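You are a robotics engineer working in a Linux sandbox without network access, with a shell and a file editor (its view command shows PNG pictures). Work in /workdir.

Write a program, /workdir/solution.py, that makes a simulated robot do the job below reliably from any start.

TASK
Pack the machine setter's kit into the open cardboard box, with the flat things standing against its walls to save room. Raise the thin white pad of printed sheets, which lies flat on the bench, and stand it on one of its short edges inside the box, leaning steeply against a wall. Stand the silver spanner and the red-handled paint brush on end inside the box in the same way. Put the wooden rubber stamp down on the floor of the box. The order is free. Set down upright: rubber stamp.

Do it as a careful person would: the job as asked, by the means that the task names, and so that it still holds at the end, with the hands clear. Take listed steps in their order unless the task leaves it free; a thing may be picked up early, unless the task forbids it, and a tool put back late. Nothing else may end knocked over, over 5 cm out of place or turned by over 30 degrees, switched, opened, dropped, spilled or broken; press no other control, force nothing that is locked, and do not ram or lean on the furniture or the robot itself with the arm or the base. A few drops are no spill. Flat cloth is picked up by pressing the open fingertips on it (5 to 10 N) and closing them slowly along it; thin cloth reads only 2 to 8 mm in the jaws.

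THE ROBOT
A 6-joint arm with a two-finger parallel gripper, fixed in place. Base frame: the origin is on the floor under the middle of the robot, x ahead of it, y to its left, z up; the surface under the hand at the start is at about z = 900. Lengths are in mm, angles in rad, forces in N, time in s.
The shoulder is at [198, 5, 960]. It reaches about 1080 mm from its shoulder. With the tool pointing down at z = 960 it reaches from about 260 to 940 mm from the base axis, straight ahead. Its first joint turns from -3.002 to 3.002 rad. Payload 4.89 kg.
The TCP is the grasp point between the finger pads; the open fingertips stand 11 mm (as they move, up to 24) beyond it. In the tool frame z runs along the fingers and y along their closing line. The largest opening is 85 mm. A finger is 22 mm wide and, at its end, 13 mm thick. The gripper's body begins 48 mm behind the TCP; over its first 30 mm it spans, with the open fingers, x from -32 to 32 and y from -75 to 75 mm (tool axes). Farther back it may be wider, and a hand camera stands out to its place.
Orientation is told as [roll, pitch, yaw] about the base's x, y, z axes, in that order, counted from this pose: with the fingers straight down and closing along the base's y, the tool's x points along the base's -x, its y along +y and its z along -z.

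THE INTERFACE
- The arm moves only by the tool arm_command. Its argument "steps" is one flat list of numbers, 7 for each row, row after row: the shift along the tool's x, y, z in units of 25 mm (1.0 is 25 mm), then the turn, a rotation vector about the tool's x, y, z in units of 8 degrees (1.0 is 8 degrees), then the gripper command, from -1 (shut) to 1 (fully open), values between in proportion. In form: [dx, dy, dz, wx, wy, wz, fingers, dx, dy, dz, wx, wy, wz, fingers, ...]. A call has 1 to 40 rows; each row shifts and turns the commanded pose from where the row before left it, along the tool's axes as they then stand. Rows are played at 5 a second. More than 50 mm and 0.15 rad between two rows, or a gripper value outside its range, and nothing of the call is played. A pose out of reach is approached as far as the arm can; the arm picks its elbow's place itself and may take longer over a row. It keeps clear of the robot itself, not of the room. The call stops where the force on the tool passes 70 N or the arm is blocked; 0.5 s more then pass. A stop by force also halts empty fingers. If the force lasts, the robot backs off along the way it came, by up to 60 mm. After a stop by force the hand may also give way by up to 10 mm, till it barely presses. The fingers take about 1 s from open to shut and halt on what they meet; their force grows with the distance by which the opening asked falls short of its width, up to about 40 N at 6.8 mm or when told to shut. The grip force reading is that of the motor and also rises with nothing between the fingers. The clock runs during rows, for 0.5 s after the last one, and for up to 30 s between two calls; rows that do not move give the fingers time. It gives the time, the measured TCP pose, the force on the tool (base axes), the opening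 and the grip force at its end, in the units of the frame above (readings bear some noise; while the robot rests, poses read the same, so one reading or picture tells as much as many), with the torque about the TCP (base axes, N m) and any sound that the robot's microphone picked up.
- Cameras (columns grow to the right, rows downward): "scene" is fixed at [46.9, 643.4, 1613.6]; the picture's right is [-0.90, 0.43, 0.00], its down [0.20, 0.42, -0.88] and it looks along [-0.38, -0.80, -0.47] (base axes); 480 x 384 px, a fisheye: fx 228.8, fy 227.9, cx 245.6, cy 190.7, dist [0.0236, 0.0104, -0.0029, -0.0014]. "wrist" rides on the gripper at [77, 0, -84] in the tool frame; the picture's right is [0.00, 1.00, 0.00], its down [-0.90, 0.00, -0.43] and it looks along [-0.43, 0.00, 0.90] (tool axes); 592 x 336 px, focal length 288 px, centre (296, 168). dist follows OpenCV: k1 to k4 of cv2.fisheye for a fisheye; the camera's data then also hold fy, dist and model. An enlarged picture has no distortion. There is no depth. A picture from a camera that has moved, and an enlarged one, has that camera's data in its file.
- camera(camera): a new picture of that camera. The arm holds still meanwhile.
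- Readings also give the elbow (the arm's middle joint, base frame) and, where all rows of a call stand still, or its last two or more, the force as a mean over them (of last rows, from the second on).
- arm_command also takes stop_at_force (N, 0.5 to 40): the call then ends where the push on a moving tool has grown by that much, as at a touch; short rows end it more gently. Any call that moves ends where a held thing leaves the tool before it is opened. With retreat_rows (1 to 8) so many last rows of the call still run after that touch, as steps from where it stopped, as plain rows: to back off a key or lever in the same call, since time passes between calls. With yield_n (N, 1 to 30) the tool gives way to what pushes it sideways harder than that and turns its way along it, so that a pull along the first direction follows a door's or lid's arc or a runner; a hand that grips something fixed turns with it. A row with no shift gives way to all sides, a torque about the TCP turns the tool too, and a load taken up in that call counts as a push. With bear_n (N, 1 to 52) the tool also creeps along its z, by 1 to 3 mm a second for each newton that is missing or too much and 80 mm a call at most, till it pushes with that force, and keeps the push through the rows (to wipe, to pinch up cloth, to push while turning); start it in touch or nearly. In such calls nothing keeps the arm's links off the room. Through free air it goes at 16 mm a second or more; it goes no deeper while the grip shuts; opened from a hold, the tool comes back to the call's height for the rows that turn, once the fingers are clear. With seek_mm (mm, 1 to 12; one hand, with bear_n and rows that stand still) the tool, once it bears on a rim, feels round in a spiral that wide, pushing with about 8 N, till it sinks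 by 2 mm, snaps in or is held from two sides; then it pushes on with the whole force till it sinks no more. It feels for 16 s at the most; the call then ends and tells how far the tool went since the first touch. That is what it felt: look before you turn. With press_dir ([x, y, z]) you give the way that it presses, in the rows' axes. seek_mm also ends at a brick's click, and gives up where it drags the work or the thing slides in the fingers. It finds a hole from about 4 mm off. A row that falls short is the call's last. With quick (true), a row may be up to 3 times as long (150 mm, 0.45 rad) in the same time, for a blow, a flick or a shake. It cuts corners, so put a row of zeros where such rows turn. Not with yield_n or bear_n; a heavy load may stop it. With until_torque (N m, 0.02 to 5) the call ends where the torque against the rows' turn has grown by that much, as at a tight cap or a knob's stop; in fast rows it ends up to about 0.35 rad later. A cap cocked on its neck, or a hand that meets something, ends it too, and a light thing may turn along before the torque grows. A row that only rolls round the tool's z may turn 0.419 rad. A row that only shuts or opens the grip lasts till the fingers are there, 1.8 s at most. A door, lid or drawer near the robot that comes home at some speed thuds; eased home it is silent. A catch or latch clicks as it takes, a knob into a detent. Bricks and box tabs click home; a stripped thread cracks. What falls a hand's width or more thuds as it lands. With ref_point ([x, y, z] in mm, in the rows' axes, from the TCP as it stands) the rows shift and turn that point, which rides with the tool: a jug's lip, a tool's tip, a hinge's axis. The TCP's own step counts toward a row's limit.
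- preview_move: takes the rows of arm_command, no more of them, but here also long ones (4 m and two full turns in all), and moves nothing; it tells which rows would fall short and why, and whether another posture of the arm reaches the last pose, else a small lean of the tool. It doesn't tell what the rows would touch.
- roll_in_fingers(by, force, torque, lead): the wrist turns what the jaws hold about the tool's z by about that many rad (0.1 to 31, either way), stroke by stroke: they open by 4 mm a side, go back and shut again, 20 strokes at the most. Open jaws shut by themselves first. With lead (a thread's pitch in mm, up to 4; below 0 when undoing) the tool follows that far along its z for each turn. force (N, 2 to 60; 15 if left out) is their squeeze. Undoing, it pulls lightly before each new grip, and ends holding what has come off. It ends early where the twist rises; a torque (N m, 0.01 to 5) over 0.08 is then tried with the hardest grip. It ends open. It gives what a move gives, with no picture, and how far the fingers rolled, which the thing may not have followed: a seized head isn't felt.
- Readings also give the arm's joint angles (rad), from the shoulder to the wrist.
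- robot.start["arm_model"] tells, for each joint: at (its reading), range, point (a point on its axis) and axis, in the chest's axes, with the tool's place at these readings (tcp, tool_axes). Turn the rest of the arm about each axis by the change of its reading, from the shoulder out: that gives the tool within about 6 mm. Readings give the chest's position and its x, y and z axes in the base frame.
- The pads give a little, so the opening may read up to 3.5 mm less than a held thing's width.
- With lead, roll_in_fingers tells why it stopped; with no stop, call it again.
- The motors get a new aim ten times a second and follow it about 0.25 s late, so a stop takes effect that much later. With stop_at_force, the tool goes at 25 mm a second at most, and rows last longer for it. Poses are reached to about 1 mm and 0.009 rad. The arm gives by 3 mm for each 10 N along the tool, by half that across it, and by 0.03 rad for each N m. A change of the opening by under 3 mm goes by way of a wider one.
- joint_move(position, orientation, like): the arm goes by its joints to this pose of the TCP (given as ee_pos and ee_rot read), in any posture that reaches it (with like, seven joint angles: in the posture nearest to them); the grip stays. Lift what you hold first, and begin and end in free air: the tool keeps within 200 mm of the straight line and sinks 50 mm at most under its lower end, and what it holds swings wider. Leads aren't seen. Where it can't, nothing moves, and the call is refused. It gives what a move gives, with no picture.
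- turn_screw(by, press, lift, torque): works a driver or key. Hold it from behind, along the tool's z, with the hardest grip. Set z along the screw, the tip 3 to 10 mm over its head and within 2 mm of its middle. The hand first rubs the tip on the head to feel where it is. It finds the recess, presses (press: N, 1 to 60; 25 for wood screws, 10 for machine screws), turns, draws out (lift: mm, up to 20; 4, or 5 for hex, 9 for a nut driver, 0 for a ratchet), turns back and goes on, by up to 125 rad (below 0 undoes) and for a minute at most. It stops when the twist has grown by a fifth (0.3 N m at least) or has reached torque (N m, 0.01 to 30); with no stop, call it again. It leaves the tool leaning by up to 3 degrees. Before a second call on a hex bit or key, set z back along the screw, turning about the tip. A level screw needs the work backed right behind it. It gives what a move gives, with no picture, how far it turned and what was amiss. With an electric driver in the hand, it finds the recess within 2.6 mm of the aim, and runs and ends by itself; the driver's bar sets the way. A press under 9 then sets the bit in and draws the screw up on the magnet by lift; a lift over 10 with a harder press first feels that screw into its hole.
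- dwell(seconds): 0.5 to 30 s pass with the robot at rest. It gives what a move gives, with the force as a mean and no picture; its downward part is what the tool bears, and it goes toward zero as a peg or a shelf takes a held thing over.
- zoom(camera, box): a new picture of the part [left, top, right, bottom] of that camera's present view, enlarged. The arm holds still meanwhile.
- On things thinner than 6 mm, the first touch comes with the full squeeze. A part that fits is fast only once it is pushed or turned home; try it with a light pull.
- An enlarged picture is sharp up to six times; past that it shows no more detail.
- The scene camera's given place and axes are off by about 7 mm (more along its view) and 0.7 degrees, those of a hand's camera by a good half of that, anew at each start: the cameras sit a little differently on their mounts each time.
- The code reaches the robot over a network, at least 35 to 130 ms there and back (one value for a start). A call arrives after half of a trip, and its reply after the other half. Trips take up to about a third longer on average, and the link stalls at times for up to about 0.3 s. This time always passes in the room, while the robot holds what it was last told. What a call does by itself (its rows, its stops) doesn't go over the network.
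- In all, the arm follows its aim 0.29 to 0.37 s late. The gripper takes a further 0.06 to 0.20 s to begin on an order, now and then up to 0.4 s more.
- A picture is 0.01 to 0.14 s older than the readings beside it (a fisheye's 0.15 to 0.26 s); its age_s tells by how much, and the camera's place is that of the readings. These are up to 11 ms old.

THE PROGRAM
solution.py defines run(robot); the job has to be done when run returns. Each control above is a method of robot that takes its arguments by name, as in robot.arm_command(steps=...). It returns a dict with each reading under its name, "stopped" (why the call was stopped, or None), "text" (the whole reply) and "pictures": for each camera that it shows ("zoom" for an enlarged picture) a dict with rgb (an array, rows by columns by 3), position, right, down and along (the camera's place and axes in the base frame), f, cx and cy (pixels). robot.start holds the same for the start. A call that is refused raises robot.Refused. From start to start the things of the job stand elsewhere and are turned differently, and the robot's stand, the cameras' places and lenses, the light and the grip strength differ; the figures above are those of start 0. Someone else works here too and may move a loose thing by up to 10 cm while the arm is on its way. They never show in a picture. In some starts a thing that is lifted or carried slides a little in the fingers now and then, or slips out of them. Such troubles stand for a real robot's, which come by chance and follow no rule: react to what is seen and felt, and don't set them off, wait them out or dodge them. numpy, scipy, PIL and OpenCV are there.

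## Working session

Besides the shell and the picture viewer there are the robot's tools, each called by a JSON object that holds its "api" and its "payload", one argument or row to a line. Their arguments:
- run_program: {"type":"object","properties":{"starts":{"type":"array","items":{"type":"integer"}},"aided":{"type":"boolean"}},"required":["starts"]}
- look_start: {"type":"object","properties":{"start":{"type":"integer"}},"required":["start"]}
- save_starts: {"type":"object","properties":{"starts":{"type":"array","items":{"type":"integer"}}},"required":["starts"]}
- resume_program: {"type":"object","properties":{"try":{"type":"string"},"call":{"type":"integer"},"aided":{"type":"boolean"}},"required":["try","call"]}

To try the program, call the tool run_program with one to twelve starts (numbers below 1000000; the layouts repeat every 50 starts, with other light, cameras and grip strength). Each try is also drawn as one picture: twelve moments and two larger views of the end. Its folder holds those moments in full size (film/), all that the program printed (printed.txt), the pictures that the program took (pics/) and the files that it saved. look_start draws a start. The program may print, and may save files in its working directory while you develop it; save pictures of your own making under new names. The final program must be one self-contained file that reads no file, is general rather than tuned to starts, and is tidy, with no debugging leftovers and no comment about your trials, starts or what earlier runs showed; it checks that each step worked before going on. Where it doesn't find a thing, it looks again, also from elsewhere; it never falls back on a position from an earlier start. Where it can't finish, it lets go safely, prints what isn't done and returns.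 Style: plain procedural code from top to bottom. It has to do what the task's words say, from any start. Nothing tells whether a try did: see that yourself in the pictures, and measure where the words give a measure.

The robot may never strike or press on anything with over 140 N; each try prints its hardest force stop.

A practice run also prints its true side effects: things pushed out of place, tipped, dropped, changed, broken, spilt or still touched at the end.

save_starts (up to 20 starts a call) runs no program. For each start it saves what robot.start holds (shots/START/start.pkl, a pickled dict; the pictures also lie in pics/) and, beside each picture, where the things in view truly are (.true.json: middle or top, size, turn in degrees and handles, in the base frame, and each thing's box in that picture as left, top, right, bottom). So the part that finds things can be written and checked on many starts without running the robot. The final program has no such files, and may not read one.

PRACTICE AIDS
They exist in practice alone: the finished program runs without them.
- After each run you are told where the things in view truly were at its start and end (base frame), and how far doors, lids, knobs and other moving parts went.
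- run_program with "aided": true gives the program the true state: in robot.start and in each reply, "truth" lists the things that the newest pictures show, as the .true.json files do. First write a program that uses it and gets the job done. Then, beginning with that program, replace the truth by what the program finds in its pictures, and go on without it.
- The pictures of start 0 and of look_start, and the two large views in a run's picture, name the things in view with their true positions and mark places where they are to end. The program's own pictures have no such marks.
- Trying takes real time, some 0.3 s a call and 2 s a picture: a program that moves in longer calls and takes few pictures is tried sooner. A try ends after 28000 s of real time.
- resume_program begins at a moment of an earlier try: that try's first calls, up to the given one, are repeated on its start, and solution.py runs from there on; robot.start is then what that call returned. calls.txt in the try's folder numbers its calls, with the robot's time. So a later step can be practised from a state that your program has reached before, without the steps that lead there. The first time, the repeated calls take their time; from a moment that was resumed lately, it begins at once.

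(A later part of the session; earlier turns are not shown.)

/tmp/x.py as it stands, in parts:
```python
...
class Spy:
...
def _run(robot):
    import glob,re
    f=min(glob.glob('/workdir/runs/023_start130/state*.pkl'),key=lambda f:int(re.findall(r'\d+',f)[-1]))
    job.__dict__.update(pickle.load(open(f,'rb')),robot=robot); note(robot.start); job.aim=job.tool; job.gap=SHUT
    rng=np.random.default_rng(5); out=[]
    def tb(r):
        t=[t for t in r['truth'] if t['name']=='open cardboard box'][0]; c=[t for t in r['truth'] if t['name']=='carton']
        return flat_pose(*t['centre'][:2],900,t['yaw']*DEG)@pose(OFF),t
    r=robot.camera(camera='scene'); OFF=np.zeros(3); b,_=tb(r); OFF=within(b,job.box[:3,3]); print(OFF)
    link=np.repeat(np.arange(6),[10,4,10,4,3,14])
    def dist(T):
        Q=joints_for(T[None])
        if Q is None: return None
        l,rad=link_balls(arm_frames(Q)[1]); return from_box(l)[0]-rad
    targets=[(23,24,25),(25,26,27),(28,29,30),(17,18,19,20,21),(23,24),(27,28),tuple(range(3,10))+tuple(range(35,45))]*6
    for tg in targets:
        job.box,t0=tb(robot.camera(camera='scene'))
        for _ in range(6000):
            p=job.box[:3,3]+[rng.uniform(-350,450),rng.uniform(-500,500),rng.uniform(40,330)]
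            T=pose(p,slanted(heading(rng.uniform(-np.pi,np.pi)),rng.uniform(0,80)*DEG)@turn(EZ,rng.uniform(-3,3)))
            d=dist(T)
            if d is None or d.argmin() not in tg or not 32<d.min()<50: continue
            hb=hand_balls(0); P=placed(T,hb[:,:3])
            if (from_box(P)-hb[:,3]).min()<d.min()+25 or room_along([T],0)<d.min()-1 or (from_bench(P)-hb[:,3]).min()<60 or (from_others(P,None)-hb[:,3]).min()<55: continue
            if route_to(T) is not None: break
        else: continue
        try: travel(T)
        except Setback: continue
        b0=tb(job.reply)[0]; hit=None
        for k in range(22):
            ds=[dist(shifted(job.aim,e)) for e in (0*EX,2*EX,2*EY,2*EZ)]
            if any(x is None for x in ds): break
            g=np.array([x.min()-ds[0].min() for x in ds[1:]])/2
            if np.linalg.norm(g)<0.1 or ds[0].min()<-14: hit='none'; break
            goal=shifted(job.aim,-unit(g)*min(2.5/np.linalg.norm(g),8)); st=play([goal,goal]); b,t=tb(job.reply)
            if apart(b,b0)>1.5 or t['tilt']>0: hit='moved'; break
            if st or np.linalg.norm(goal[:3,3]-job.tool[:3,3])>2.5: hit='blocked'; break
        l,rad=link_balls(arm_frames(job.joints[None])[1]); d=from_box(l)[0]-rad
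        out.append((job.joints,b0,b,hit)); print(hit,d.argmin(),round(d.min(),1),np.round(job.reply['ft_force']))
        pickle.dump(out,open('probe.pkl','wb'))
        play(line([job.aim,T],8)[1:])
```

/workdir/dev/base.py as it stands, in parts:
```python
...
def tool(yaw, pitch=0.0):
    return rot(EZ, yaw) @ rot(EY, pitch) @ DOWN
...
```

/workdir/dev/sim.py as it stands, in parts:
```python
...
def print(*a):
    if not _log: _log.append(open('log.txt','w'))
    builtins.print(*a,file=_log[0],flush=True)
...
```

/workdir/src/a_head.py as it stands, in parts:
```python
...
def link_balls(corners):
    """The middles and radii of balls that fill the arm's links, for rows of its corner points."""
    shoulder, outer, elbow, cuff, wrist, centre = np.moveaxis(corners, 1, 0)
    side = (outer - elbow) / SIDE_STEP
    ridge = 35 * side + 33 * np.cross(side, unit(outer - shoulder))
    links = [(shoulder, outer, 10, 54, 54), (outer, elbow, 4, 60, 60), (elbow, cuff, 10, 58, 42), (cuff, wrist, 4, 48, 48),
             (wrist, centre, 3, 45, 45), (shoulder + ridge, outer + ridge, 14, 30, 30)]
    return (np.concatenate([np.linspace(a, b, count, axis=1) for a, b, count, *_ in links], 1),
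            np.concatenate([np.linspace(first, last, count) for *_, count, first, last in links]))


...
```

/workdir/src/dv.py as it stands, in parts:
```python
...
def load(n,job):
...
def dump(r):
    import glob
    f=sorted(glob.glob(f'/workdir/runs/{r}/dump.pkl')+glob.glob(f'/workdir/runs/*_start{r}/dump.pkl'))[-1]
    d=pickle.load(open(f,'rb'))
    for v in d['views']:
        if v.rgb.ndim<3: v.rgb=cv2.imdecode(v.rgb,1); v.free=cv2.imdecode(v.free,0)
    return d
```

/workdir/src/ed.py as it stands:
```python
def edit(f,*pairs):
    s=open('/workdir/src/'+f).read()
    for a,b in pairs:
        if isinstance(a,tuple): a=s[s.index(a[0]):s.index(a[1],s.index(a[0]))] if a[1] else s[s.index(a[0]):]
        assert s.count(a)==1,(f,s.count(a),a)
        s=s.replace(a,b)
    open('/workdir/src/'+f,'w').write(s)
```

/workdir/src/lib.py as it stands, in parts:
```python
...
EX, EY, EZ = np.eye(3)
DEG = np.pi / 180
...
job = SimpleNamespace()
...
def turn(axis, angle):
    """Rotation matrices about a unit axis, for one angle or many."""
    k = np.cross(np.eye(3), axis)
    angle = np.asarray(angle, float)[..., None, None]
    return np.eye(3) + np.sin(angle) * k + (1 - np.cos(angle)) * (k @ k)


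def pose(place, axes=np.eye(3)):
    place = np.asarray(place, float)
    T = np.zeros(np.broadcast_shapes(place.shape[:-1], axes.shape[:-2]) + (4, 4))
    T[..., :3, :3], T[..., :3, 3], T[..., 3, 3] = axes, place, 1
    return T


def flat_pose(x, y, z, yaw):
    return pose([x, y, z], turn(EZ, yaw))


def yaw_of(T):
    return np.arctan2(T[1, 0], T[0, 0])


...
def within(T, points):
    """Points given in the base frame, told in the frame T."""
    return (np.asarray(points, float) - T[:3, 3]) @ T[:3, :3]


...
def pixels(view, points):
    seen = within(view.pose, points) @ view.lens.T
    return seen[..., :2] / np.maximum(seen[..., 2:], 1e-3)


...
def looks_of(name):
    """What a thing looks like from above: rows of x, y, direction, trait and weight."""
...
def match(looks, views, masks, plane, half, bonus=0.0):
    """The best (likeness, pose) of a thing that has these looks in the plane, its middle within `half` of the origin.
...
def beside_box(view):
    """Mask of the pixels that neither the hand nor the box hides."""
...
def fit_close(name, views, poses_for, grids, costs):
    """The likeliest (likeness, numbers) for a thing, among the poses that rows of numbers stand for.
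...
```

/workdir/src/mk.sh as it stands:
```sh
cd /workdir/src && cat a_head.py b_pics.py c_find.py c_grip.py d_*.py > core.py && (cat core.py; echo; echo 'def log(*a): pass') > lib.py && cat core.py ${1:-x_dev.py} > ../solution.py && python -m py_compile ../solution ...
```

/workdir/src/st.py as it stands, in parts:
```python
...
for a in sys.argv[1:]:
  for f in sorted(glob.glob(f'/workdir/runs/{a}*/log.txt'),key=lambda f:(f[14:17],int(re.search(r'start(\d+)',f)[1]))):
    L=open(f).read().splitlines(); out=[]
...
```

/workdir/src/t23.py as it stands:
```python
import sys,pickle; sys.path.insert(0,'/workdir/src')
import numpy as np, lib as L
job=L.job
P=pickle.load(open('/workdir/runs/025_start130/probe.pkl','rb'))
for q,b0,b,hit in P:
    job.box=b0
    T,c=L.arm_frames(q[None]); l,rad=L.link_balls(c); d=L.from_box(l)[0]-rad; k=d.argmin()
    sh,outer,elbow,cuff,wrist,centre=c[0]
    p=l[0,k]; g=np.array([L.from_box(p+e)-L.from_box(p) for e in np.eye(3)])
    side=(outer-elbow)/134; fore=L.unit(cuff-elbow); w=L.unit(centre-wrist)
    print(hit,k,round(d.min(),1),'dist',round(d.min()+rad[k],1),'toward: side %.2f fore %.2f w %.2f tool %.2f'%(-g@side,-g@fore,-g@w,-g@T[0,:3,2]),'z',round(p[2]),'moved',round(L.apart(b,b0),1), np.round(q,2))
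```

```bash
cd /workdir/src; python - <<'E'
from ed import edit
edit('x_probe.py',
("targets=[(23,24,25),(25,26,27),(28,29,30),(17,18,19,20,21),(23,24),(27,28),tuple(range(3,10))+tuple(range(35,45))]*6","targets=[(23,24,25),(25,26),(28,29,30),(17,18,19,20,21,22),(23,24),(27,28),(23,24)]*6"),
("b0=tb(job.reply)[0]; hit=None","b0=tb(job.reply)[0]; hit=None; e0=job.aim[:3,3]-job.tool[:3,3]"),
("for k in range(22)","for k in range(30)"),
("np.linalg.norm(goal[:3,3]-job.tool[:3,3])>2.5","np.linalg.norm(goal[:3,3]-job.tool[:3,3]-e0)>5"),
("; print(hit,d.argmin(),round(d.min(),1),np.round(job.reply['ft_force']))",""),
("default_rng(5)","default_rng(6)"))
E
cat x_dev.py x_probe.py > /tmp/x.py; sh mk.sh /tmp/x.py
```

```text
(no output)
```

{"api": "resume_program", "payload": {
  "try": "023_start130",
  "call": 34,
  "aided": true
}}

```text
start 130: the program ran to its end; ended at 1008 s after 561 calls; force stops 0; side effects: none; picture: runs/026_start130/film.png
truly, at the start (base frame, mm): pad of moulding recipe sheets middle [507.0, 162.0, 903.0], turned -156.0 degrees; open cardboard box middle [543.0, -53.0, 1000.0], turned 0.0 degrees; spanner middle [516.0, 722.0, 904.0], turned 10.0 degrees; paint brush middle [501.0, 377.0, 908.0], turned -86.0 degrees; rubber stamp middle [439.0, -594.0, 939.0], turned 0.0 degrees; carton top [541.0, -50.0, 906.0], turned 0.0 degrees
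truly, at the end (base frame, mm): pad of moulding recipe sheets middle [507.0, 162.0, 903.0], turned -156.0 degrees; open cardboard box middle [554.0, -67.0, 1000.0], turned -1.0 degrees; spanner middle [516.0, 722.0, 904.0], turned 10.0 degrees; paint brush middle [501.0, 377.0, 908.0], turned -86.0 degrees; rubber stamp middle [439.0, -594.0, 939.0], turned 0.0 degrees; green test key middle [780.0, 350.0, 947.0], slid to -0.0 (shut 0.0, open 3.0); plastic cup middle [706.0, 170.0, 953.0], turned -105.0 degrees; cracked cup middle [791.0, 250.0, 953.0], turned -85.0 degrees; blue air valve middle [852.0, 535.0, 947.0], turned to 0.0 degrees (shut 0.0, open 90.0); tester ram middle [880.0, 410.0, 1164.0], slid to 0.0 (shut 0.0, open 58.0); kitchen scale tare button middle [694.0, 675.0, 919.0], slid to -0.0 (shut 0.0, open 2.0); top drawer middle [535.0, 637.0, 766.0], slid to 0.0 (shut 0.0, open 360.0); cup lid middle [921.0, 220.0, 904.0], turned -90.0 degrees
truly, parts that move: tester ram slides from 0 (shut) to 58 (open) mm: 0 at the start, 0 to 0 on the way, 0 at the end; top drawer slides from 0 (shut) to 360 (open) mm: 0 at the start, 0 to 0 on the way, 0 at the end; white back key slides from 0 (shut) to 3 (open) mm: -0 at the start, -0 to -0 on the way, -0 at the end; black forward key slides from 0 (shut) to 3 (open) mm: -0 at the start, -0 to -0 on the way, -0 at the end; black mode switch turns from 0 (shut) to 60 (open) degrees: 0 at the start, 0 to 0 on the way, 0 at the end; blue find part key slides from 0 (shut) to 3 (open) mm: -0 at the start, -0 to -0 on the way, -0 at the end; feed handwheel turns from 0 (shut) to 360 (open) degrees: -0 at the start, -0 to -0 on the way, -0 at the end; red belt off key slides from 0 (shut) to 3 (open) mm: -0 at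 the start, -0 to -0 on the way, -0 at the end
[-2.03148902  3.70576544  0.        ]
0 packed
```

```bash
cd /workdir; sed -i 's/025_start130/026_start130/' src/t23.py; python src/t23.py | sort -k2,2n -k5,5n | cut -c1-105
```

```text
none 24 -13.7 dist 34.3 toward: side -0.86 fore 0.50 w -0.02 tool 0.48 z 1028 moved 0.0 [ 0.26  0.3   2.3
moved 24 -1.3 dist 46.7 toward: side -0.97 fore 0.23 w -0.11 tool -0.18 z 1107 moved 2.0 [ 0.29  0.15  2.
moved 24 -1.0 dist 47.0 toward: side -0.87 fore 0.42 w 0.16 tool 0.46 z 1104 moved 2.8 [0.29 0.11 2.25 3.
moved 24 -0.8 dist 47.2 toward: side -0.72 fore 0.62 w 0.00 tool 0.25 z 1109 moved 3.6 [0.24 0.08 2.27 3.
moved 24 0.4 dist 48.4 toward: side -0.79 fore 0.59 w 0.27 tool 0.71 z 1112 moved 2.2 [0.28 0.09 2.25 3. 
moved 24 1.2 dist 49.2 toward: side -0.72 fore 0.69 w 0.17 tool 0.45 z 1126 moved 4.2 [ 0.24  0.07  2.22 
moved 24 1.2 dist 49.2 toward: side -0.93 fore -0.03 w -0.29 tool -0.20 z 1112 moved 4.8 [0.28 0.2  2.12 
moved 24 3.6 dist 51.6 toward: side -0.57 fore 0.83 w -0.04 tool 0.65 z 1128 moved 3.6 [ 0.22  0.06  2.22
moved 24 5.7 dist 53.7 toward: side -0.41 fore 0.58 w -0.66 tool 0.74 z 1149 moved 1.4 [0.21 0.09 2.13 3.
moved 24 6.1 dist 54.1 toward: side -0.46 fore 0.44 w -0.88 tool 0.28 z 1148 moved 3.0 [0.18 0.26 1.91 3.
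moved 24 6.8 dist 54.8 toward: side -0.47 fore 0.44 w -0.78 tool 0.15 z 1148 moved 2.2 [ 0.18  0.24  1.94
blocked 24 7.0 dist 55.0 toward: side -0.24 fore 0.47 w 0.88 tool 0.16 z 1153 moved 1.4 [0.14 0.38 1.72 0
blocked 24 8.3 dist 56.3 toward: side -0.32 fore 0.50 w -0.44 tool 0.74 z 1153 moved 1.4 [ 0.21  0.12  2.
moved 24 8.9 dist 56.9 toward: side -0.95 fore -0.06 w -0.31 tool 0.37 z 1086 moved 2.2 [ 0.28  0.28  2.1
moved 24 8.9 dist 56.9 toward: side -0.96 fore -0.00 w -0.26 tool 0.15 z 1017 moved 2.0 [ 0.29  0.51  1.9
blocked 24 10.4 dist 58.4 toward: side -0.13 fore 0.54 w 0.04 tool 0.65 z 1158 moved 1.0 [0.16 0.19 1.97 
blocked 24 12.1 dist 60.1 toward: side 0.00 fore 0.57 w -0.93 tool 0.34 z 1160 moved 1.0 [-0.12  0.08  2.
blocked 24 13.5 dist 61.5 toward: side -0.01 fore 0.63 w -0.27 tool 0.85 z 1161 moved 1.0 [ 0.1   0.07  2
moved 24 13.6 dist 61.6 toward: side 0.19 fore 0.56 w -0.43 tool 0.62 z 1160 moved 1.0 [ 0.08  0.17  2.  
blocked 24 24.9 dist 72.9 toward: side -0.11 fore 0.52 w 0.82 tool 0.52 z 1172 moved 1.0 [ 0.18  0.07  2.
blocked 25 -5.6 dist 42.4 toward: side 0.12 fore 0.52 w -0.97 tool 0.16 z 1142 moved 1.0 [-0.51  0.26  1.
moved 25 -0.2 dist 47.8 toward: side 0.03 fore 0.56 w -0.97 tool 0.23 z 1148 moved 2.0 [-0.02  0.28  1.89
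moved 25 3.3 dist 51.3 toward: side 0.00 fore 0.54 w -0.62 tool 0.72 z 1151 moved 4.0 [0.   0.31 1.84 2.8
blocked 25 12.2 dist 60.2 toward: side 0.00 fore 0.57 w -0.71 tool 0.65 z 1160 moved 0.0 [-0.    0.11  2.
moved 27 -13.9 dist 34.1 toward: side 0.87 fore 0.46 w 0.21 tool -0.37 z 1106 moved 4.7 [-0.87  0.13  2.2
blocked 27 -4.1 dist 43.9 toward: side 0.79 fore 0.48 w 0.10 tool 0.24 z 1126 moved 0.0 [-0.89  0.09  2.2
moved 27 11.5 dist 59.5 toward: side 0.62 fore -0.48 w -0.41 tool 0.02 z 1108 moved 3.0 [-0.87  0.28  2.0
moved 27 16.4 dist 64.4 toward: side 0.61 fore -0.13 w -0.76 tool -0.10 z 1136 moved 2.0 [-0.73  0.35  1.
blocked 27 19.5 dist 67.5 toward: side 0.19 fore 0.37 w -0.96 tool 0.28 z 1165 moved 1.0 [-0.72  0.24  1.
```

```bash
cd /workdir/src; python - <<'E'
from ed import edit
edit('a_head.py',
("""    links = [(shoulder, outer, 10, 54, 54), (outer, elbow, 4, 60, 60), (elbow, cuff, 10, 58, 42), (cuff, wrist, 4, 48, 48),
             (wrist, centre, 3, 45, 45), (shoulder + ridge, outer + ridge, 14, 30, 30)]""",
"""    links = [(shoulder, outer, 10, 54, 54), (outer, elbow, 4, 60, 60), (elbow, cuff, 10, 58, 48), (cuff, wrist, 4, 61, 44),
             (wrist + 0.24 * (wrist - centre), centre, 4, 46, 45), (shoulder + ridge, outer + ridge, 14, 30, 30)]"""))
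E
sh mk.sh; cat t7.py; cat t15.py; (time python t7.py $(seq 0 24) > /tmp/a.txt 2>&1 &) ; time python t7.py $(seq 25 49) > /tmp/b.txt 2>&1; sleep 20; cat /tmp/a.txt /tmp/b.txt | cut -c1-150
```

```text
from dv import *
from lib import *
def d(T): return None if T is None else (round(T[0,3]), round(np.degrees(np.arccos(-T[2,2]))), 'up' if T[2,0]>=-1e-6 else 'down')
def b(w): return (*within(job.bench,w[:3,3])[:2].round().tolist(),round(np.degrees(wrap(yaw_of(w)-yaw_of(job.bench)))))
for n in sys.argv[1:]:
    setup(n); job.dice=np.random.default_rng(1); job.aim=pose([200,-500,1300],TOOL_DOWN)
    for name in ('stamp','brush','spanner','pad'):
        t0=time.time(); o=f'{n} {name} {b(job.things[name])} '
        for _ in range(3):
            m=next_move(name)
            if m is None: o+='NONE'; break
            k,p=m
            if k=='slide': job.things[name]=p.way[-1]; o+=f'slide {p.gap} {d(p.press)} {len(p.way)} {b(p.way[-1])} '
            elif k=='shift': job.things[name]=plan_set_down(name,np.linalg.inv(p)).rest; o+=f'shift {d(p)} {b(job.things[name])} '
            else:
                grip=p.grip if k=='pinch' else np.linalg.inv(p); o+=f'{k} {d(p) if k=="take" else ""} '
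                q=plan_place(name,grip,7) or plan_place(name,grip,3)
                o+=f'place {"NONE" if q is None else within(job.box,q.rest[:3,3])[:2].round()}'
                if q: job.things[name]=q.rest; job.packed.append(name)
                break
        print(o,round(time.time()-t0,1),flush=True)
from dv import *
import lib as L
from lib import *
job.bench_ends=np.array([-700,900])
for yaw,edge in ((-45,330),(-45,380),(-45,430),(0,330),(0,380),(45,330),(45,430)):
    job.bench=pose(heading(yaw*DEG)*edge+BENCH_Z*EZ,turn(EZ,yaw*DEG)); job.joints=np.array([yaw*DEG-0.2,0,1.2,1.2,1.57,0]); o=[]
    def play(poses): job.joints=joints_for(poses[-1][None])[0]; o.append(f'{(poses[-1]@CAMERA_MOUNT)[2,3]-1000:.0f}')
    L.play=play; L.path_poses=lambda p,g:[g]; L.snap=lambda:1
    st=sweep_to
    def sw(*a):
        r=st(*a)
        if r is None: o.append('--')
        return r
    L.sweep_to=sw; survey_views(); print(yaw,edge,' '.join(o))
0 stamp (210.0, -357.0, -118) take (0, 0, 'up') place [0. 0.] 0.2
0 brush (108.0, 455.0, 173) take (-77, 42, 'up') place [-100.   -0.] 0.3
0 spanner (117.0, 723.0, 171) shift (0, 0, 'up') (150.0, 705.0, 120) take (-57, 47, 'up') place [104.   0.] 0.8
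0 pad (74.0, 294.0, -109) slide 72.0 (0, 0, 'up') 2 (26.0, 285.0, -180) pinch  place [-0. 77.] 1.3
Traceback (most recent call last):
  File "/workdir/src/t7.py", line 6, in <module>
    setup(n); job.dice=np.random.default_rng(1); job.aim=pose([200,-500,1300],TOOL_DOWN)
    ~~~~~^^^
  File "/workdir/src/dv.py", line 33, in setup
    views,pts,tr=load(n,job)
                 ~~~~^^^^^^^
  File "/workdir/src/dv.py", line 6, in load
    d=pickle.load(open(f'/workdir/data/cal{n}.pkl','rb'))
                  ~~~~^^^^^^^^^^^^^^^^^^^^^^^^^^^^^^^^^^
FileNotFoundError: [Errno 2] No such file or directory: '/workdir/data/cal1.pkl'
Traceback (most recent call last):
  File "/workdir/src/t7.py", line 6, in <module>
    setup(n); job.dice=np.random.default_rng(1); job.aim=pose([200,-500,1300],TOOL_DOWN)
    ~~~~~^^^
  File "/workdir/src/dv.py", line 33, in setup
    views,pts,tr=load(n,job)
                 ~~~~^^^^^^^
  File "/workdir/src/dv.py", line 6, in load
    d=pickle.load(open(f'/workdir/data/cal{n}.pkl','rb'))
                  ~~~~^^^^^^^^^^^^^^^^^^^^^^^^^^^^^^^^^^
FileNotFoundError: [Errno 2] No such file or directory: '/workdir/data/cal25.pkl'
real	0m0.633s
user	0m0.544s
sys	0m0.055s

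real	0m3.619s
user	0m3.418s
sys	0m0.204s
```

```bash
cd /workdir; ls data | tr '\n' ' '; du -sh runs data shots; df -h /workdir | tail -1; cd src; python t7.py 9 27 20 23 43 12 17 5 28 2>&1 | cut -c1-150; python t15.py
```

```text
cal0.pkl cal12.pkl cal17.pkl cal20.pkl cal23.pkl cal27.pkl cal28.pkl cal43.pkl cal5.pkl cal9.pkl held2_brush.pkl held2_spanner.pkl held_spanner.pkl raw0.pkl raw12.pkl raw17.pkl raw20.pkl raw23.pkl raw27.pkl raw28.pkl raw43.pkl raw5.pkl raw9.pkl 2.1G	runs
302M	data
82M	shots
/dev/vda        252G  4.0G   78G   5% /
9 stamp (485.0, -508.0, 94) shift (-3, 52, 'up') (200.0, -487.0, 90) take (0, 0, 'up') place [0. 0.] 0.9
9 brush (117.0, 573.0, -87) shift (28, 0, 'up') (150.0, 493.0, -30) take (-77, 42, 'up') place [100.  -0.] 0.7
9 spanner (279.0, 581.0, 179) shift (-5, 15, 'up') (150.0, 493.0, 150) take (-57, 47, 'up') place [-0. 74.] 0.9
9 pad (192.0, 218.0, 39) slide 72.0 (0, 0, 'up') 2 (26.0, 213.0, 0) pinch  place [ -0. -77.] 0.7
27 stamp (346.0, -286.0, 144) take (0, 0, 'up') place [0. 0.] 0.2
27 brush (155.0, 630.0, 112) take (-77, 42, 'up') place [100.  -0.] 0.3
27 spanner (171.0, 904.0, -143) shift (2, 30, 'up') (150.0, 692.0, 150) take (-57, 47, 'up') place [-104.    0.] 1.4
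27 pad (85.0, 307.0, 77) slide 72.0 (0, 0, 'up') 2 (26.0, 342.0, 0) pinch  place [ 0. 77.] 1.1
20 stamp (211.0, -233.0, 91) take (0, 0, 'up') place [0. 0.] 0.3
20 brush (225.0, 565.0, -118) shift (28, 0, 'up') (200.0, 547.0, -60) take (-75, 35, 'up') place [100.  -0.] 0.9
20 spanner (174.0, 836.0, 131) slide 72.0 (0, 28, 'down') 2 (150.0, 827.0, 120) take (-57, 47, 'up') place [-104.    0.] 0.6
20 pad (92.0, 331.0, -126) slide 72.0 (0, 0, 'up') 2 (26.0, 337.0, -180) pinch  place [  0. -77.] 1.6
23 stamp (92.0, -569.0, -138) take (0, 0, 'up') place [0. 0.] 0.2
23 brush (231.0, 394.0, 83) shift (-70, 0, 'up') (200.0, 620.0, 90) take (-75, 35, 'up') place [100.   0.] 0.9
23 spanner (71.0, 902.0, 112) take (-57, 47, 'up') place [  0. -74.] 0.3
23 pad (98.0, 265.0, 98) slide 72.0 (0, 15, 'up') 3 (26.0, 270.0, -180) pinch  place [-107.   -0.] 1.1
43 stamp (167.0, -438.0, -128) take (0, 0, 'up') place [0. 0.] 0.2
43 brush (281.0, 408.0, 90) take (-77, 42, 'up') place [-100.   -0.] 0.3
43 spanner (79.0, 504.0, -56) shift (0, 0, 'up') (150.0, 444.0, -30) take (-57, 47, 'up') place [-0. 74.] 3.1
43 pad (195.0, 113.0, -160) slide 72.0 (0, 0, 'up') 2 (26.0, 304.0, -180) pinch  place [ 42. -77.] 1.1
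12 stamp (56.0, -607.0, -54) take (0, 0, 'up') place [0. 0.] 0.2
12 brush (259.0, 398.0, -160) shift (28, 0, 'up') (150.0, 374.0, -150) take (-77, 42, 'up') place [100.   0.] 0.8
12 spanner (125.0, 765.0, -63) shift (0, 0, 'up') (150.0, 724.0, -30) take (-57, 47, 'up') place [-104.   -0.] 0.7
12 pad (137.0, 181.0, 132) slide 72.0 (0, 0, 'up') 2 (26.0, 269.0, 180) pinch  place [ 0. 77.] 1.2
17 stamp (434.0, -591.0, -173) NONE 1.8
17 brush (291.0, 473.0, 18) take (-77, 42, 'up') place [ -0. -70.] 0.1
17 spanner (129.0, 785.0, 122) take (-57, 47, 'up') place [104.  12.] 0.7
17 pad (59.0, 349.0, 178) slide 72.0 (0, 0, 'up') 2 (26.0, 347.0, -180) pinch  place [-107.    0.] 1.1
5 stamp (30.0, -635.0, 132) take (0, 30, 'up') place [20.  0.] 1.4
5 brush (264.0, 400.0, -44) take (-77, 42, 'up') place [-30. -70.] 0.3
5 spanner (85.0, 782.0, 42) take (-57, 47, 'up') place [-104.    0.] 0.3
5 pad (63.0, 352.0, 12) slide 72.0 (0, 0, 'up') 2 (26.0, 367.0, 0) pinch  place [107.   0.] 1.1
28 stamp (396.0, -540.0, 22) shift (-7, 42, 'up') (150.0, -295.0, 30) take (0, 0, 'up') place [0. 0.] 1.1
28 brush (176.0, 437.0, -84) shift (28, 0, 'up') (200.0, 405.0, -90) take (-77, 42, 'up') place [100.  -0.] 0.8
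28 spanner (93.0, 816.0, 173) shift (2, 30, 'up') (150.0, 615.0, 150) take (-54, 40, 'up') place [-104.    0.] 1.3
28 pad (44.0, 350.0, -90) slide 72.0 (0, 0, 'up') 2 (26.0, 335.0, 0) pinch  place [  0. -77.] 1.3
-45 330 430 430 430 430 430 430 430 430 -- 380 -- 320 -- -- --
-45 380 430 430 430 430 430 430 430 430 330 420 -- 330 -- -- --
-45 430 430 430 430 430 430 430 430 430 410 430 -- 390 -- 380 --
0 330 430 430 430 430 430 430 430 430 430 430 430 430 430 430 430
0 380 430 430 430 430 430 430 430 430 430 430 430 430 430 430 430
45 330 430 430 430 430 430 430 430 430 430 430 430 430 430 430 430
45 430 430 430 430 430 430 430 430 430 430 430 430 430 430 430 430
```

```bash
cd /workdir/src; cat > t24.py <<'E'
from dv import *
from lib import *
import lib as L, glob
out=[]
for f in sorted(glob.glob('/workdir/runs/02[0-3]_*/dump.pkl')):
    d=dump(f.split('/')[3]); job.__dict__.update(d['job'])
    for v in d['views'][16:]:
        t=getattr(v,'tr',{}).get('spanner')
        if not t or v.held or t.get('tilt') or 'centre' not in t or t['centre'][2]>906: continue
        T=flat_pose(*t['centre'],t['yaw']*DEG); T[2,3]=904.5
        far=np.linalg.norm(v.pose[:3,3]-T[:3,3]); px=pixels(v,T[:3,3])
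        if far>480 or not(60<px[0]<530 and 30<px[1]<300): continue
        v.truth=None; out.append((f.split('/')[3],v,T,job.cast))
pickle.dump(out,open('/workdir/data/flat_spanner.pkl','wb')); print(len(out))
E
python t24.py; ls -la ../data/flat_spanner.pkl
cat > t25.py <<'E'
from dv import *
from lib import *
rng=np.random.default_rng(0)
def fit(view,T):
    def poses(n): return T@pose(n*[1,1,0],turn(EZ,n[:,2]*DEG))
    l,n=fit_close('spanner',[view],lambda v,n:poses(n),[np.arange(-14,15,2),np.arange(-3,4,1.5),np.arange(-2,3)],np.zeros(3))
    return l,poses(n[None])[0]
for r,v,T,cast in pickle.load(open('/workdir/data/flat_spanner.pkl','rb')):
    job.cast=cast; job.box=v.box
    l0,T0=match(looks_of('spanner'),[v],[beside_box(v)],flat_pose(*T[:2,3],904,yaw_of(T)),(60,60),0); T0[2,3]=904.5
    if T0[:3,0]@T[:3,0]<0: T0=T0@flat_pose(0,0,0,np.pi); fl='FLIP'
    else: fl=''
    t0=time.time(); a,A=fit(v,T0); b,B=fit(v,T0@flat_pose(0,0,0,np.pi))
    print(r[-3:],v.n,round(np.linalg.norm(v.pose[:3,3]-T[:3,3])),f'{l0:.2f}',within(T,T0[:3,3])[:2].round(1),f'| {a:.2f} {b:.2f}',within(T,A[:3,3])[:2].round(1),fl,'BAD' if b>a else '')
E
python t25.py
```

```text
0
-rw-r--r-- 1 agent agent 5 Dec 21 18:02 ../data/flat_spanner.pkl
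```

```bash
cd /workdir/src; ls ../runs | tr '\n' ' '; python - <<'E'
from dv import *
d=dump('119')
for v in d['views'][16:30]:
    print(v.n,v.held,v.tr.get('spanner'))
E
```

```text
002_start1 005_start1 006_start1 007_start13 008_start0 008_start17 008_start2 008_start22 008_start5 008_start9 009_start1 010_start1 011_start1 012_start12 012_start20 012_start23 012_start27 012_start43 012_start9 013_start0 013_start12 013_start17 013_start20 013_start23 013_start27 013_start28 013_start43 013_start5 013_start9 014_start0 014_start5 015_start10 015_start11 015_start2 015_start3 015_start4 015_start6 015_start7 015_start8 016_start7 017_start6 018_start6 019_start11 019_start6 020_start0 020_start11 020_start3 020_start6 020_start7 020_start9 021_start10 021_start2 022_start101 022_start108 022_start109 022_start112 022_start113 022_start114 022_start115 022_start116 022_start117 022_start118 023_start119 023_start121 023_start124 023_start125 023_start126 023_start129 023_start130 023_start131 024_start130 025_start130 026_start130 16 None {'name': 'spanner', 'centre': [984.0, 153.0, 904.0], 'size': [174.0, 30.0, 9.0], 'yaw': -97.0, 'tilt': 1, 'foot_top_z': [898.0, 909.0], 'handles': [[984.0, 152.0, 904.0]]}
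17 brush {'name': 'spanner', 'centre': [984.0, 153.0, 904.0], 'size': [174.0, 30.0, 9.0], 'yaw': -97.0, 'tilt': 1, 'foot_top_z': [898.0, 909.0], 'handles': [[984.0, 152.0, 904.0]]}
18 brush {'name': 'spanner', 'centre': [984.0, 153.0, 904.0], 'size': [174.0, 30.0, 9.0], 'yaw': -97.0, 'tilt': 1, 'foot_top_z': [898.0, 909.0], 'handles': [[984.0, 152.0, 904.0]]}
19 brush {'name': 'spanner', 'centre': [984.0, 153.0, 904.0], 'size': [174.0, 30.0, 9.0], 'yaw': -97.0, 'tilt': 1, 'foot_top_z': [898.0, 909.0], 'handles': [[984.0, 152.0, 904.0]]}
20 brush {'name': 'spanner', 'centre': [984.0, 153.0, 904.0], 'size': [174.0, 30.0, 9.0], 'yaw': -97.0, 'tilt': 1, 'foot_top_z': [898.0, 909.0], 'handles': [[984.0, 152.0, 904.0]]}
21 None {'name': 'spanner', 'centre': [984.0, 153.0, 904.0], 'size': [174.0, 30.0, 9.0], 'yaw': -97.0, 'tilt': 1, 'foot_top_z': [898.0, 909.0], 'handles': [[984.0, 152.0, 904.0]]}
22 None {'name': 'spanner', 'centre': [984.0, 153.0, 904.0], 'size': [174.0, 30.0, 9.0], 'yaw': -97.0, 'tilt': 1, 'foot_top_z': [898.0, 909.0], 'handles': [[984.0, 152.0, 904.0]]}
23 None {'name': 'spanner', 'centre': [959.0, 123.0, 904.0], 'size': [174.0, 30.0, 9.0], 'yaw': -66.0, 'tilt': 1, 'foot_top_z': [898.0, 909.0], 'handles': [[959.0, 123.0, 904.0]]}
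24 None {'name': 'spanner', 'centre': [959.0, 123.0, 904.0], 'size': [174.0, 30.0, 9.0], 'yaw': -66.0, 'tilt': 1, 'foot_top_z': [898.0, 909.0], 'handles': [[959.0, 123.0, 904.0]]}
25 None {'name': 'spanner', 'centre': [959.0, 123.0, 904.0], 'size': [174.0, 30.0, 9.0], 'yaw': -66.0, 'tilt': 1, 'foot_top_z': [898.0, 909.0], 'handles': [[959.0, 123.0, 904.0]]}
26 None {'name': 'spanner', 'centre': [959.0, 123.0, 904.0], 'size': [174.0, 30.0, 9.0], 'yaw': -66.0, 'tilt': 1, 'foot_top_z': [898.0, 909.0], 'handles': [[959.0, 123.0, 904.0]]}
27 None {'name': 'spanner', 'centre': [971.0, 140.0, 904.0], 'size': [174.0, 30.0, 9.0], 'yaw': -100.0, 'tilt': 1, 'foot_top_z': [898.0, 909.0], 'handles': [[970.0, 140.0, 904.0]]}
28 None {'name': 'spanner', 'centre': [971.0, 140.0, 904.0], 'size': [174.0, 30.0, 9.0], 'yaw': -100.0, 'tilt': 1, 'foot_top_z': [898.0, 909.0], 'handles': [[970.0, 140.0, 904.0]]}
29 spanner {'name': 'spanner', 'centre': [972.0, 140.0, 973.0], 'size': [174.0, 30.0, 9.0], 'yaw': -99.0, 'tilt': 1, 'foot_top_z': [967.0, 978.0], 'handles': [[971.0, 140.0, 973.0]]}
```

```bash
cd /workdir/src; sed -i "s/t.get('tilt') or 'centre'/t.get('tilt',0)>3 or 'centre'/" t24.py; python t24.py; python t25.py > /tmp/o.txt; wc -l /tmp/o.txt; awk 'NR%3==0' /tmp/o.txt | head -50; echo; grep -E "BAD|FLIP" /tmp/o.txt
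```

```text
55
55 /tmp/o.txt
rt2 60 182 0.84 [ 2.9 -0.3] | 1.00 0.48 [ 0.2 -1.4]  
101 27 411 0.67 [ 0.9 -0.6] | 0.90 0.48 [-1.1  0.3]  
108 61 230 0.35 [ -0.3 -17.3] | 0.71 0.37 [ 0.2 -2.9] FLIP 
108 64 212 0.74 [ 2.5 -2.9] | 0.92 0.46 [ 0.3 -0.4]  
108 73 190 0.74 [ 0.  -2.2] | 0.92 0.46 [ 0.6 -0.5]  
109 79 206 0.70 [-45.6 -64.1] | 0.41 0.36 [-60.7 -62.5]  
112 27 183 0.79 [-2.5 -1.4] | 1.07 0.46 [-1.6 -2.2]  
114 24 217 0.66 [-0.5 -2.7] | 0.99 0.46 [-1.  -0.8]  
116 23 215 0.72 [ 2.3 -2.7] | 0.98 0.48 [ 1.6 -0.4]  
118 75 204 0.72 [ 1.3 -0.8] | 1.05 0.46 [-1.   0.5]  
119 24 405 0.58 [-2.6 -0.2] | 0.71 0.48 [-2.   0.8]  
119 27 208 0.75 [-2.3 -1.8] | 1.01 0.56 [-2.2  0.4]  
121 25 186 0.79 [-2.  -2.4] | 1.10 0.47 [-1.1 -1.6]  
125 29 199 0.80 [-0.5 -0. ] | 1.05 0.42 [-1.6 -0. ]  
126 79 260 0.73 [ 1.5 -3. ] | 0.82 0.47 [-0.8 -1.4]  
129 114 227 0.71 [-0.2  0.5] | 0.95 0.49 [-2.1  0.2]  
130 29 216 0.67 [ 0.5 -0. ] | 1.07 0.45 [0.  0.7]  
131 16 291 0.70 [-2.2  2. ] | 0.95 0.48 [-2.2  0.8]  

101 20 256 0.79 [-26.8   6. ] | 0.48 0.45 [-34.2   1.5] FLIP 
108 61 230 0.35 [ -0.3 -17.3] | 0.71 0.37 [ 0.2 -2.9] FLIP 
119 22 152 0.71 [-7.5 -4.4] | 1.02 0.44 [-2.1  1.3] FLIP 
119 26 406 0.59 [-3.6 -0.3] | 0.74 0.51 [-2.3  0.3] FLIP 
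126 78 200 0.70 [-29.5   1.8] | 0.39 0.55 [-16.3  -0.4] FLIP BAD
129 116 447 0.52 [-7.2 -3.7] | 0.56 0.43 [-4.2  2.3] FLIP 
```

```bash
cd /workdir/src; cat v5.py; awk '{split($0,a,"|"); split(a[2],b," "); if (b[1]<0.8) print}' /tmp/o.txt; python v5.py 109:79 101:20 126:78 129:116
```

```text
from dv import *
rows=[]
for spec in sys.argv[1:]:
    r,ns=spec.split(':'); d=dump(r); ns=ns.split(','); k=0.62 if len(ns)>2 else 1.0
    rows.append(np.hstack([cv2.resize(d['views'][int(n)].rgb,None,fx=k,fy=k,interpolation=cv2.INTER_AREA) for n in ns]))
w=max(r.shape[1] for r in rows)
cv2.imwrite('/workdir/tmp.png',np.vstack([np.pad(r,((0,0),(0,w-r.shape[1]),(0,0))) for r in rows])[...,::-1])
101 20 256 0.79 [-26.8   6. ] | 0.48 0.45 [-34.2   1.5] FLIP 
108 61 230 0.35 [ -0.3 -17.3] | 0.71 0.37 [ 0.2 -2.9] FLIP 
108 62 424 0.69 [-0.2 -1.6] | 0.77 0.45 [-0.3 -1.6]  
108 72 419 0.65 [ 2.3 -1.4] | 0.79 0.52 [ 0.3 -1.6]  
109 79 206 0.70 [-45.6 -64.1] | 0.41 0.36 [-60.7 -62.5]  
113 27 217 0.69 [ 3.  -0.1] | 0.79 0.47 [ 2.2 -1.2]  
118 70 314 0.78 [ 3.7 -0.1] | 0.71 0.50 [-1.6 -1.3]  
119 24 405 0.58 [-2.6 -0.2] | 0.71 0.48 [-2.   0.8]  
119 26 406 0.59 [-3.6 -0.3] | 0.74 0.51 [-2.3  0.3] FLIP 
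126 78 200 0.70 [-29.5   1.8] | 0.39 0.55 [-16.3  -0.4] FLIP BAD
129 116 447 0.52 [-7.2 -3.7] | 0.56 0.43 [-4.2  2.3] FLIP 
```

View /workdir/tmp.png

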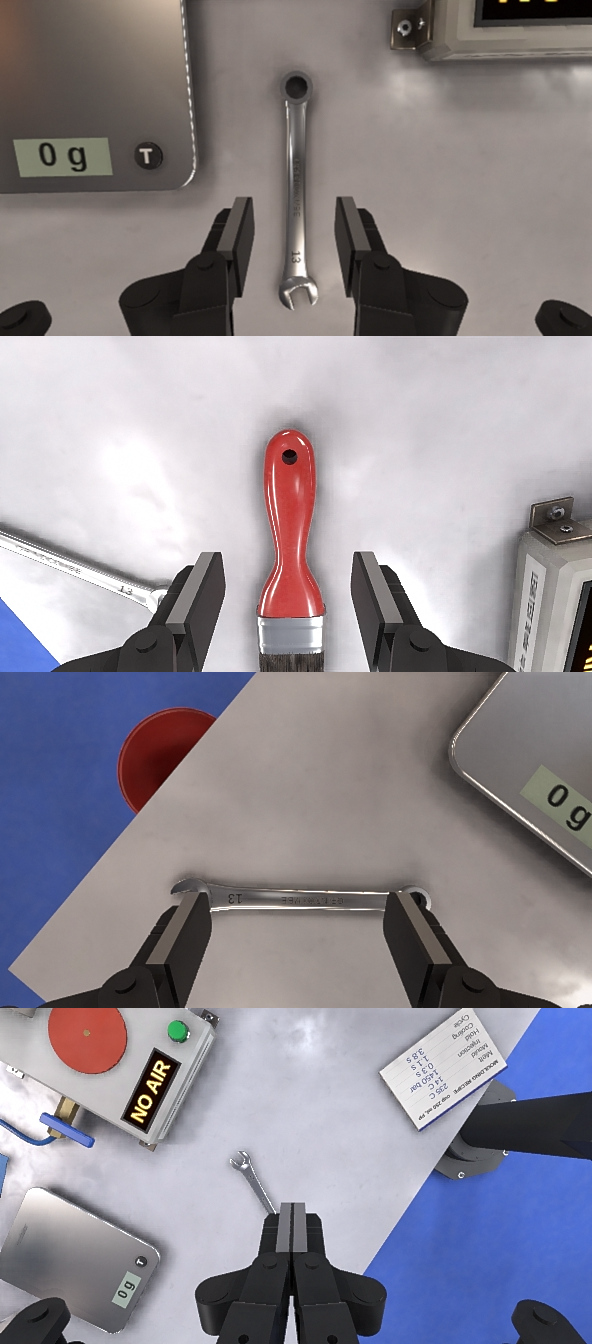

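```bash
cd /workdir; grep -H "STOP" runs/01[5-9]_*/log.txt runs/02[0-3]_*/log.txt | grep -v "held None" | grep "left the tool" | sed -E 's/runs\///; s/\/log.txt//; s/STOP.*rows/rows/' | cut -c1-130; echo; grep -H "SLIP" runs/02[0-3]_*/log.txt | sed -E 's/runs\///; s/\/log.txt//' | awk '{print $1,$5}' | sort | uniq -c | tr '\n' ';'; cd src; python - <<'E'
from dv import *
d=dump('129')
print([(v.n,v.held,len(v.packed)) for v in d['views'] if hasattr(v,'tr') and 'stamp' in v.tr and v.tr['stamp'].get('tilt',0)>20 and abs(v.pose[:2,3]-v.box[:2,3]).max()<140])
E
```

```text
015_start10: 270.2 call129 rows 3 p [406.1, 439.5, 921.5]
015_start11: 218.2 call102 rows 3 p [535.2, -109.5, 921.6]
015_start2: 186.9 call83 rows 5 p [398.2, 677.7, 996.1]
015_start2: 249.8 call116 rows 3 p [357.8, 297.0, 921.7]
015_start2: 282.9 call127 rows 34 p [467.0, 127.5, 1368.5]
015_start3: 196.8 call89 rows 3 p [962.9, 140.4, 924.2]
015_start3: 260.9 call121 rows 3 p [522.9, -115.0, 923.6]
015_start4: 219.1 call102 rows 3 p [404.2, 390.8, 921.4]
015_start6: 199.3 call96 rows 12 p [984.6, 271.7, 925.1]
015_start6: 217.6 call111 rows 3 p [959.1, 208.0, 925.0]
015_start6: 273.8 call141 rows 3 p [497.8, -76.7, 921.9]
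015_start7: 401.9 call186 rows 3 p [422.9, -135.5, 924.6]
021_start2: 165.4 call65 rows 40 p [528.1, 484.2, 1029.2] w 0.0 held brush since 5.4
021_start2: 216.5 call86 rows 5 p [646.5, -36.3, 1132.6] w 0.0 held brush since 30.3
021_start2: 352.2 call169 rows 5 p [427.5, 728.4, 995.1] w 0.1 held spanner since 3.6
021_start2: 475.2 call214 rows 32 p [531.1, 213.5, 1304.3] w 0.0 held pad since 10.8
022_start108:  92.5 call41 rows 5 p [392.8, -562.9, 1027.5] w 0.0 held stamp since 3.6
022_start108: 125.7 call55 rows 17 p [520.3, -114.1, 1155.5] w 0.1 held stamp since 12.7
022_start108: 486.5 call227 rows 5 p [528.9, 702.0, 996.1] w 0.0 held spanner since 3.6
022_start108: 608.6 call275 rows 40 p [608.6, -75.2, 1204.1] w 0.0 held spanner since 70.7
022_start108: 736.0 call335 rows 38 p [463.0, 158.1, 1151.8] w 0.1 held pad since 10.6
022_start109: 144.2 call58 rows 13 p [525.7, 413.4, 1179.0] w 0.2 held stamp since 20.5
022_start118:  97.9 call44 rows 18 p [578.2, -215.4, 1327.5] w 0.1 held stamp since 14.9
023_start129: 106.0 call45 rows 40 p [655.8, -74.6, 1134.8] w 0.0 held stamp since 19.6
023_start129: 304.3 call178 rows 5 p [625.6, 496.9, 962.1] w 0.2 held brush since 3.4
023_start129: 344.9 call196 rows 26 p [746.9, -53.5, 1169.1] w 0.1 held brush since 20.9
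023_start129: 513.2 call297 rows 40 p [611.8, 421.9, 1072.0] w 0.0 held spanner since 7.6

      2 022_start101: brush;      1 022_start101: spanner;      1 022_start108: brush;      2 022_start108: pad;      6 022_start108: spanner;      4 022_start108: stamp;      2 022_start109: spanner;      2 022_start109: stamp;      5 022_start115: brush;      1 022_start115: pad;      1 022_start115: spanner;      1 022_start115: stamp;      2 022_start116: brush;      1 022_start116: pad;      1 022_start116: spanner;      1 022_start118: brush;      3 022_start118: pad;      2 022_start118: stamp;      2 023_start119: spanner;      2 023_start124: brush;      1 023_start125: brush;      1 023_start126: brush;      1 023_start126: spanner;      4 023_start129: brush;      4 023_start129: spanner;      2 023_start129: stamp;      2 023_start131: brush;[(19, None, 0), (28, None, 0), (29, None, 0), (30, None, 0), (36, None, 0), (45, None, 0), (46, None, 0), (47, None, 0), (48, None, 0), (53, None, 0), (62, None, 0), (63, None, 0), (64, None, 0), (76, 'brush', 0), (77, 'brush', 0), (78, None, 0), (88, None, 0), (89, None, 0), (90, None, 0), (95, None, 0), (104, None, 0), (105, None, 0), (106, None, 0), (125, None, 0), (126, None, 0), (127, None, 0), (135, 'spanner', 0), (136, 'spanner', 0), (137, 'spanner', 0), (138, None, 1), (142, 'pad', 1), (143, 'pad', 1), (144, 'pad', 1), (145, None, 2), (146, None, 2), (155, None, 2), (156, None, 2), (157, None, 2), (163, None, 2), (172, None, 2), (173, None, 2), (174, None, 2), (180, None, 2), (189, None, 2), (190, None, 2), (191, None, 2), (197, None, 2), (206, None, 2), (207, None, 2), (208, None, 2)]
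```

```bash
cd /workdir/src; python v5.py 129:19,28 129:138,145; python - <<'E'
from dv import *
d=dump('129')
for n in (19,138,145): print({k:(t.get('centre'),t.get('yaw'),t.get('tilt')) for k,t in d['views'][n].tr.items()})
E
```

```text
{'pad': ([501.0, 204.0, 903.0], 67.0, 0), 'box': ([660.0, -76.0, 1000.0], 13.0, 0), 'spanner': ([486.0, 698.0, 904.0], -61.0, 1), 'brush': ([655.0, 478.0, 908.0], -134.0, 0), 'stamp': ([656.0, -10.0, 922.0], 1.0, 89), 'floor': (None, 13.0, None)}
{'pad': ([501.0, 204.0, 903.0], 67.0, 0), 'box': ([660.0, -76.0, 1000.0], 13.0, 0), 'spanner': ([555.0, -97.0, 991.0], 11.0, 75), 'brush': ([767.0, -56.0, 1015.0], -170.0, 82), 'stamp': ([656.0, -10.0, 922.0], 1.0, 89), 'floor': (None, 13.0, None)}
{'pad': ([633.0, -85.0, 927.0], 91.0, 14), 'box': ([658.0, -66.0, 1000.0], 13.0, 0), 'spanner': ([553.0, -86.0, 991.0], 8.0, 75), 'brush': ([766.0, -46.0, 1015.0], -171.0, 82), 'stamp': ([655.0, 1.0, 921.0], 1.0, 89), 'floor': (None, 13.0, None)}
```

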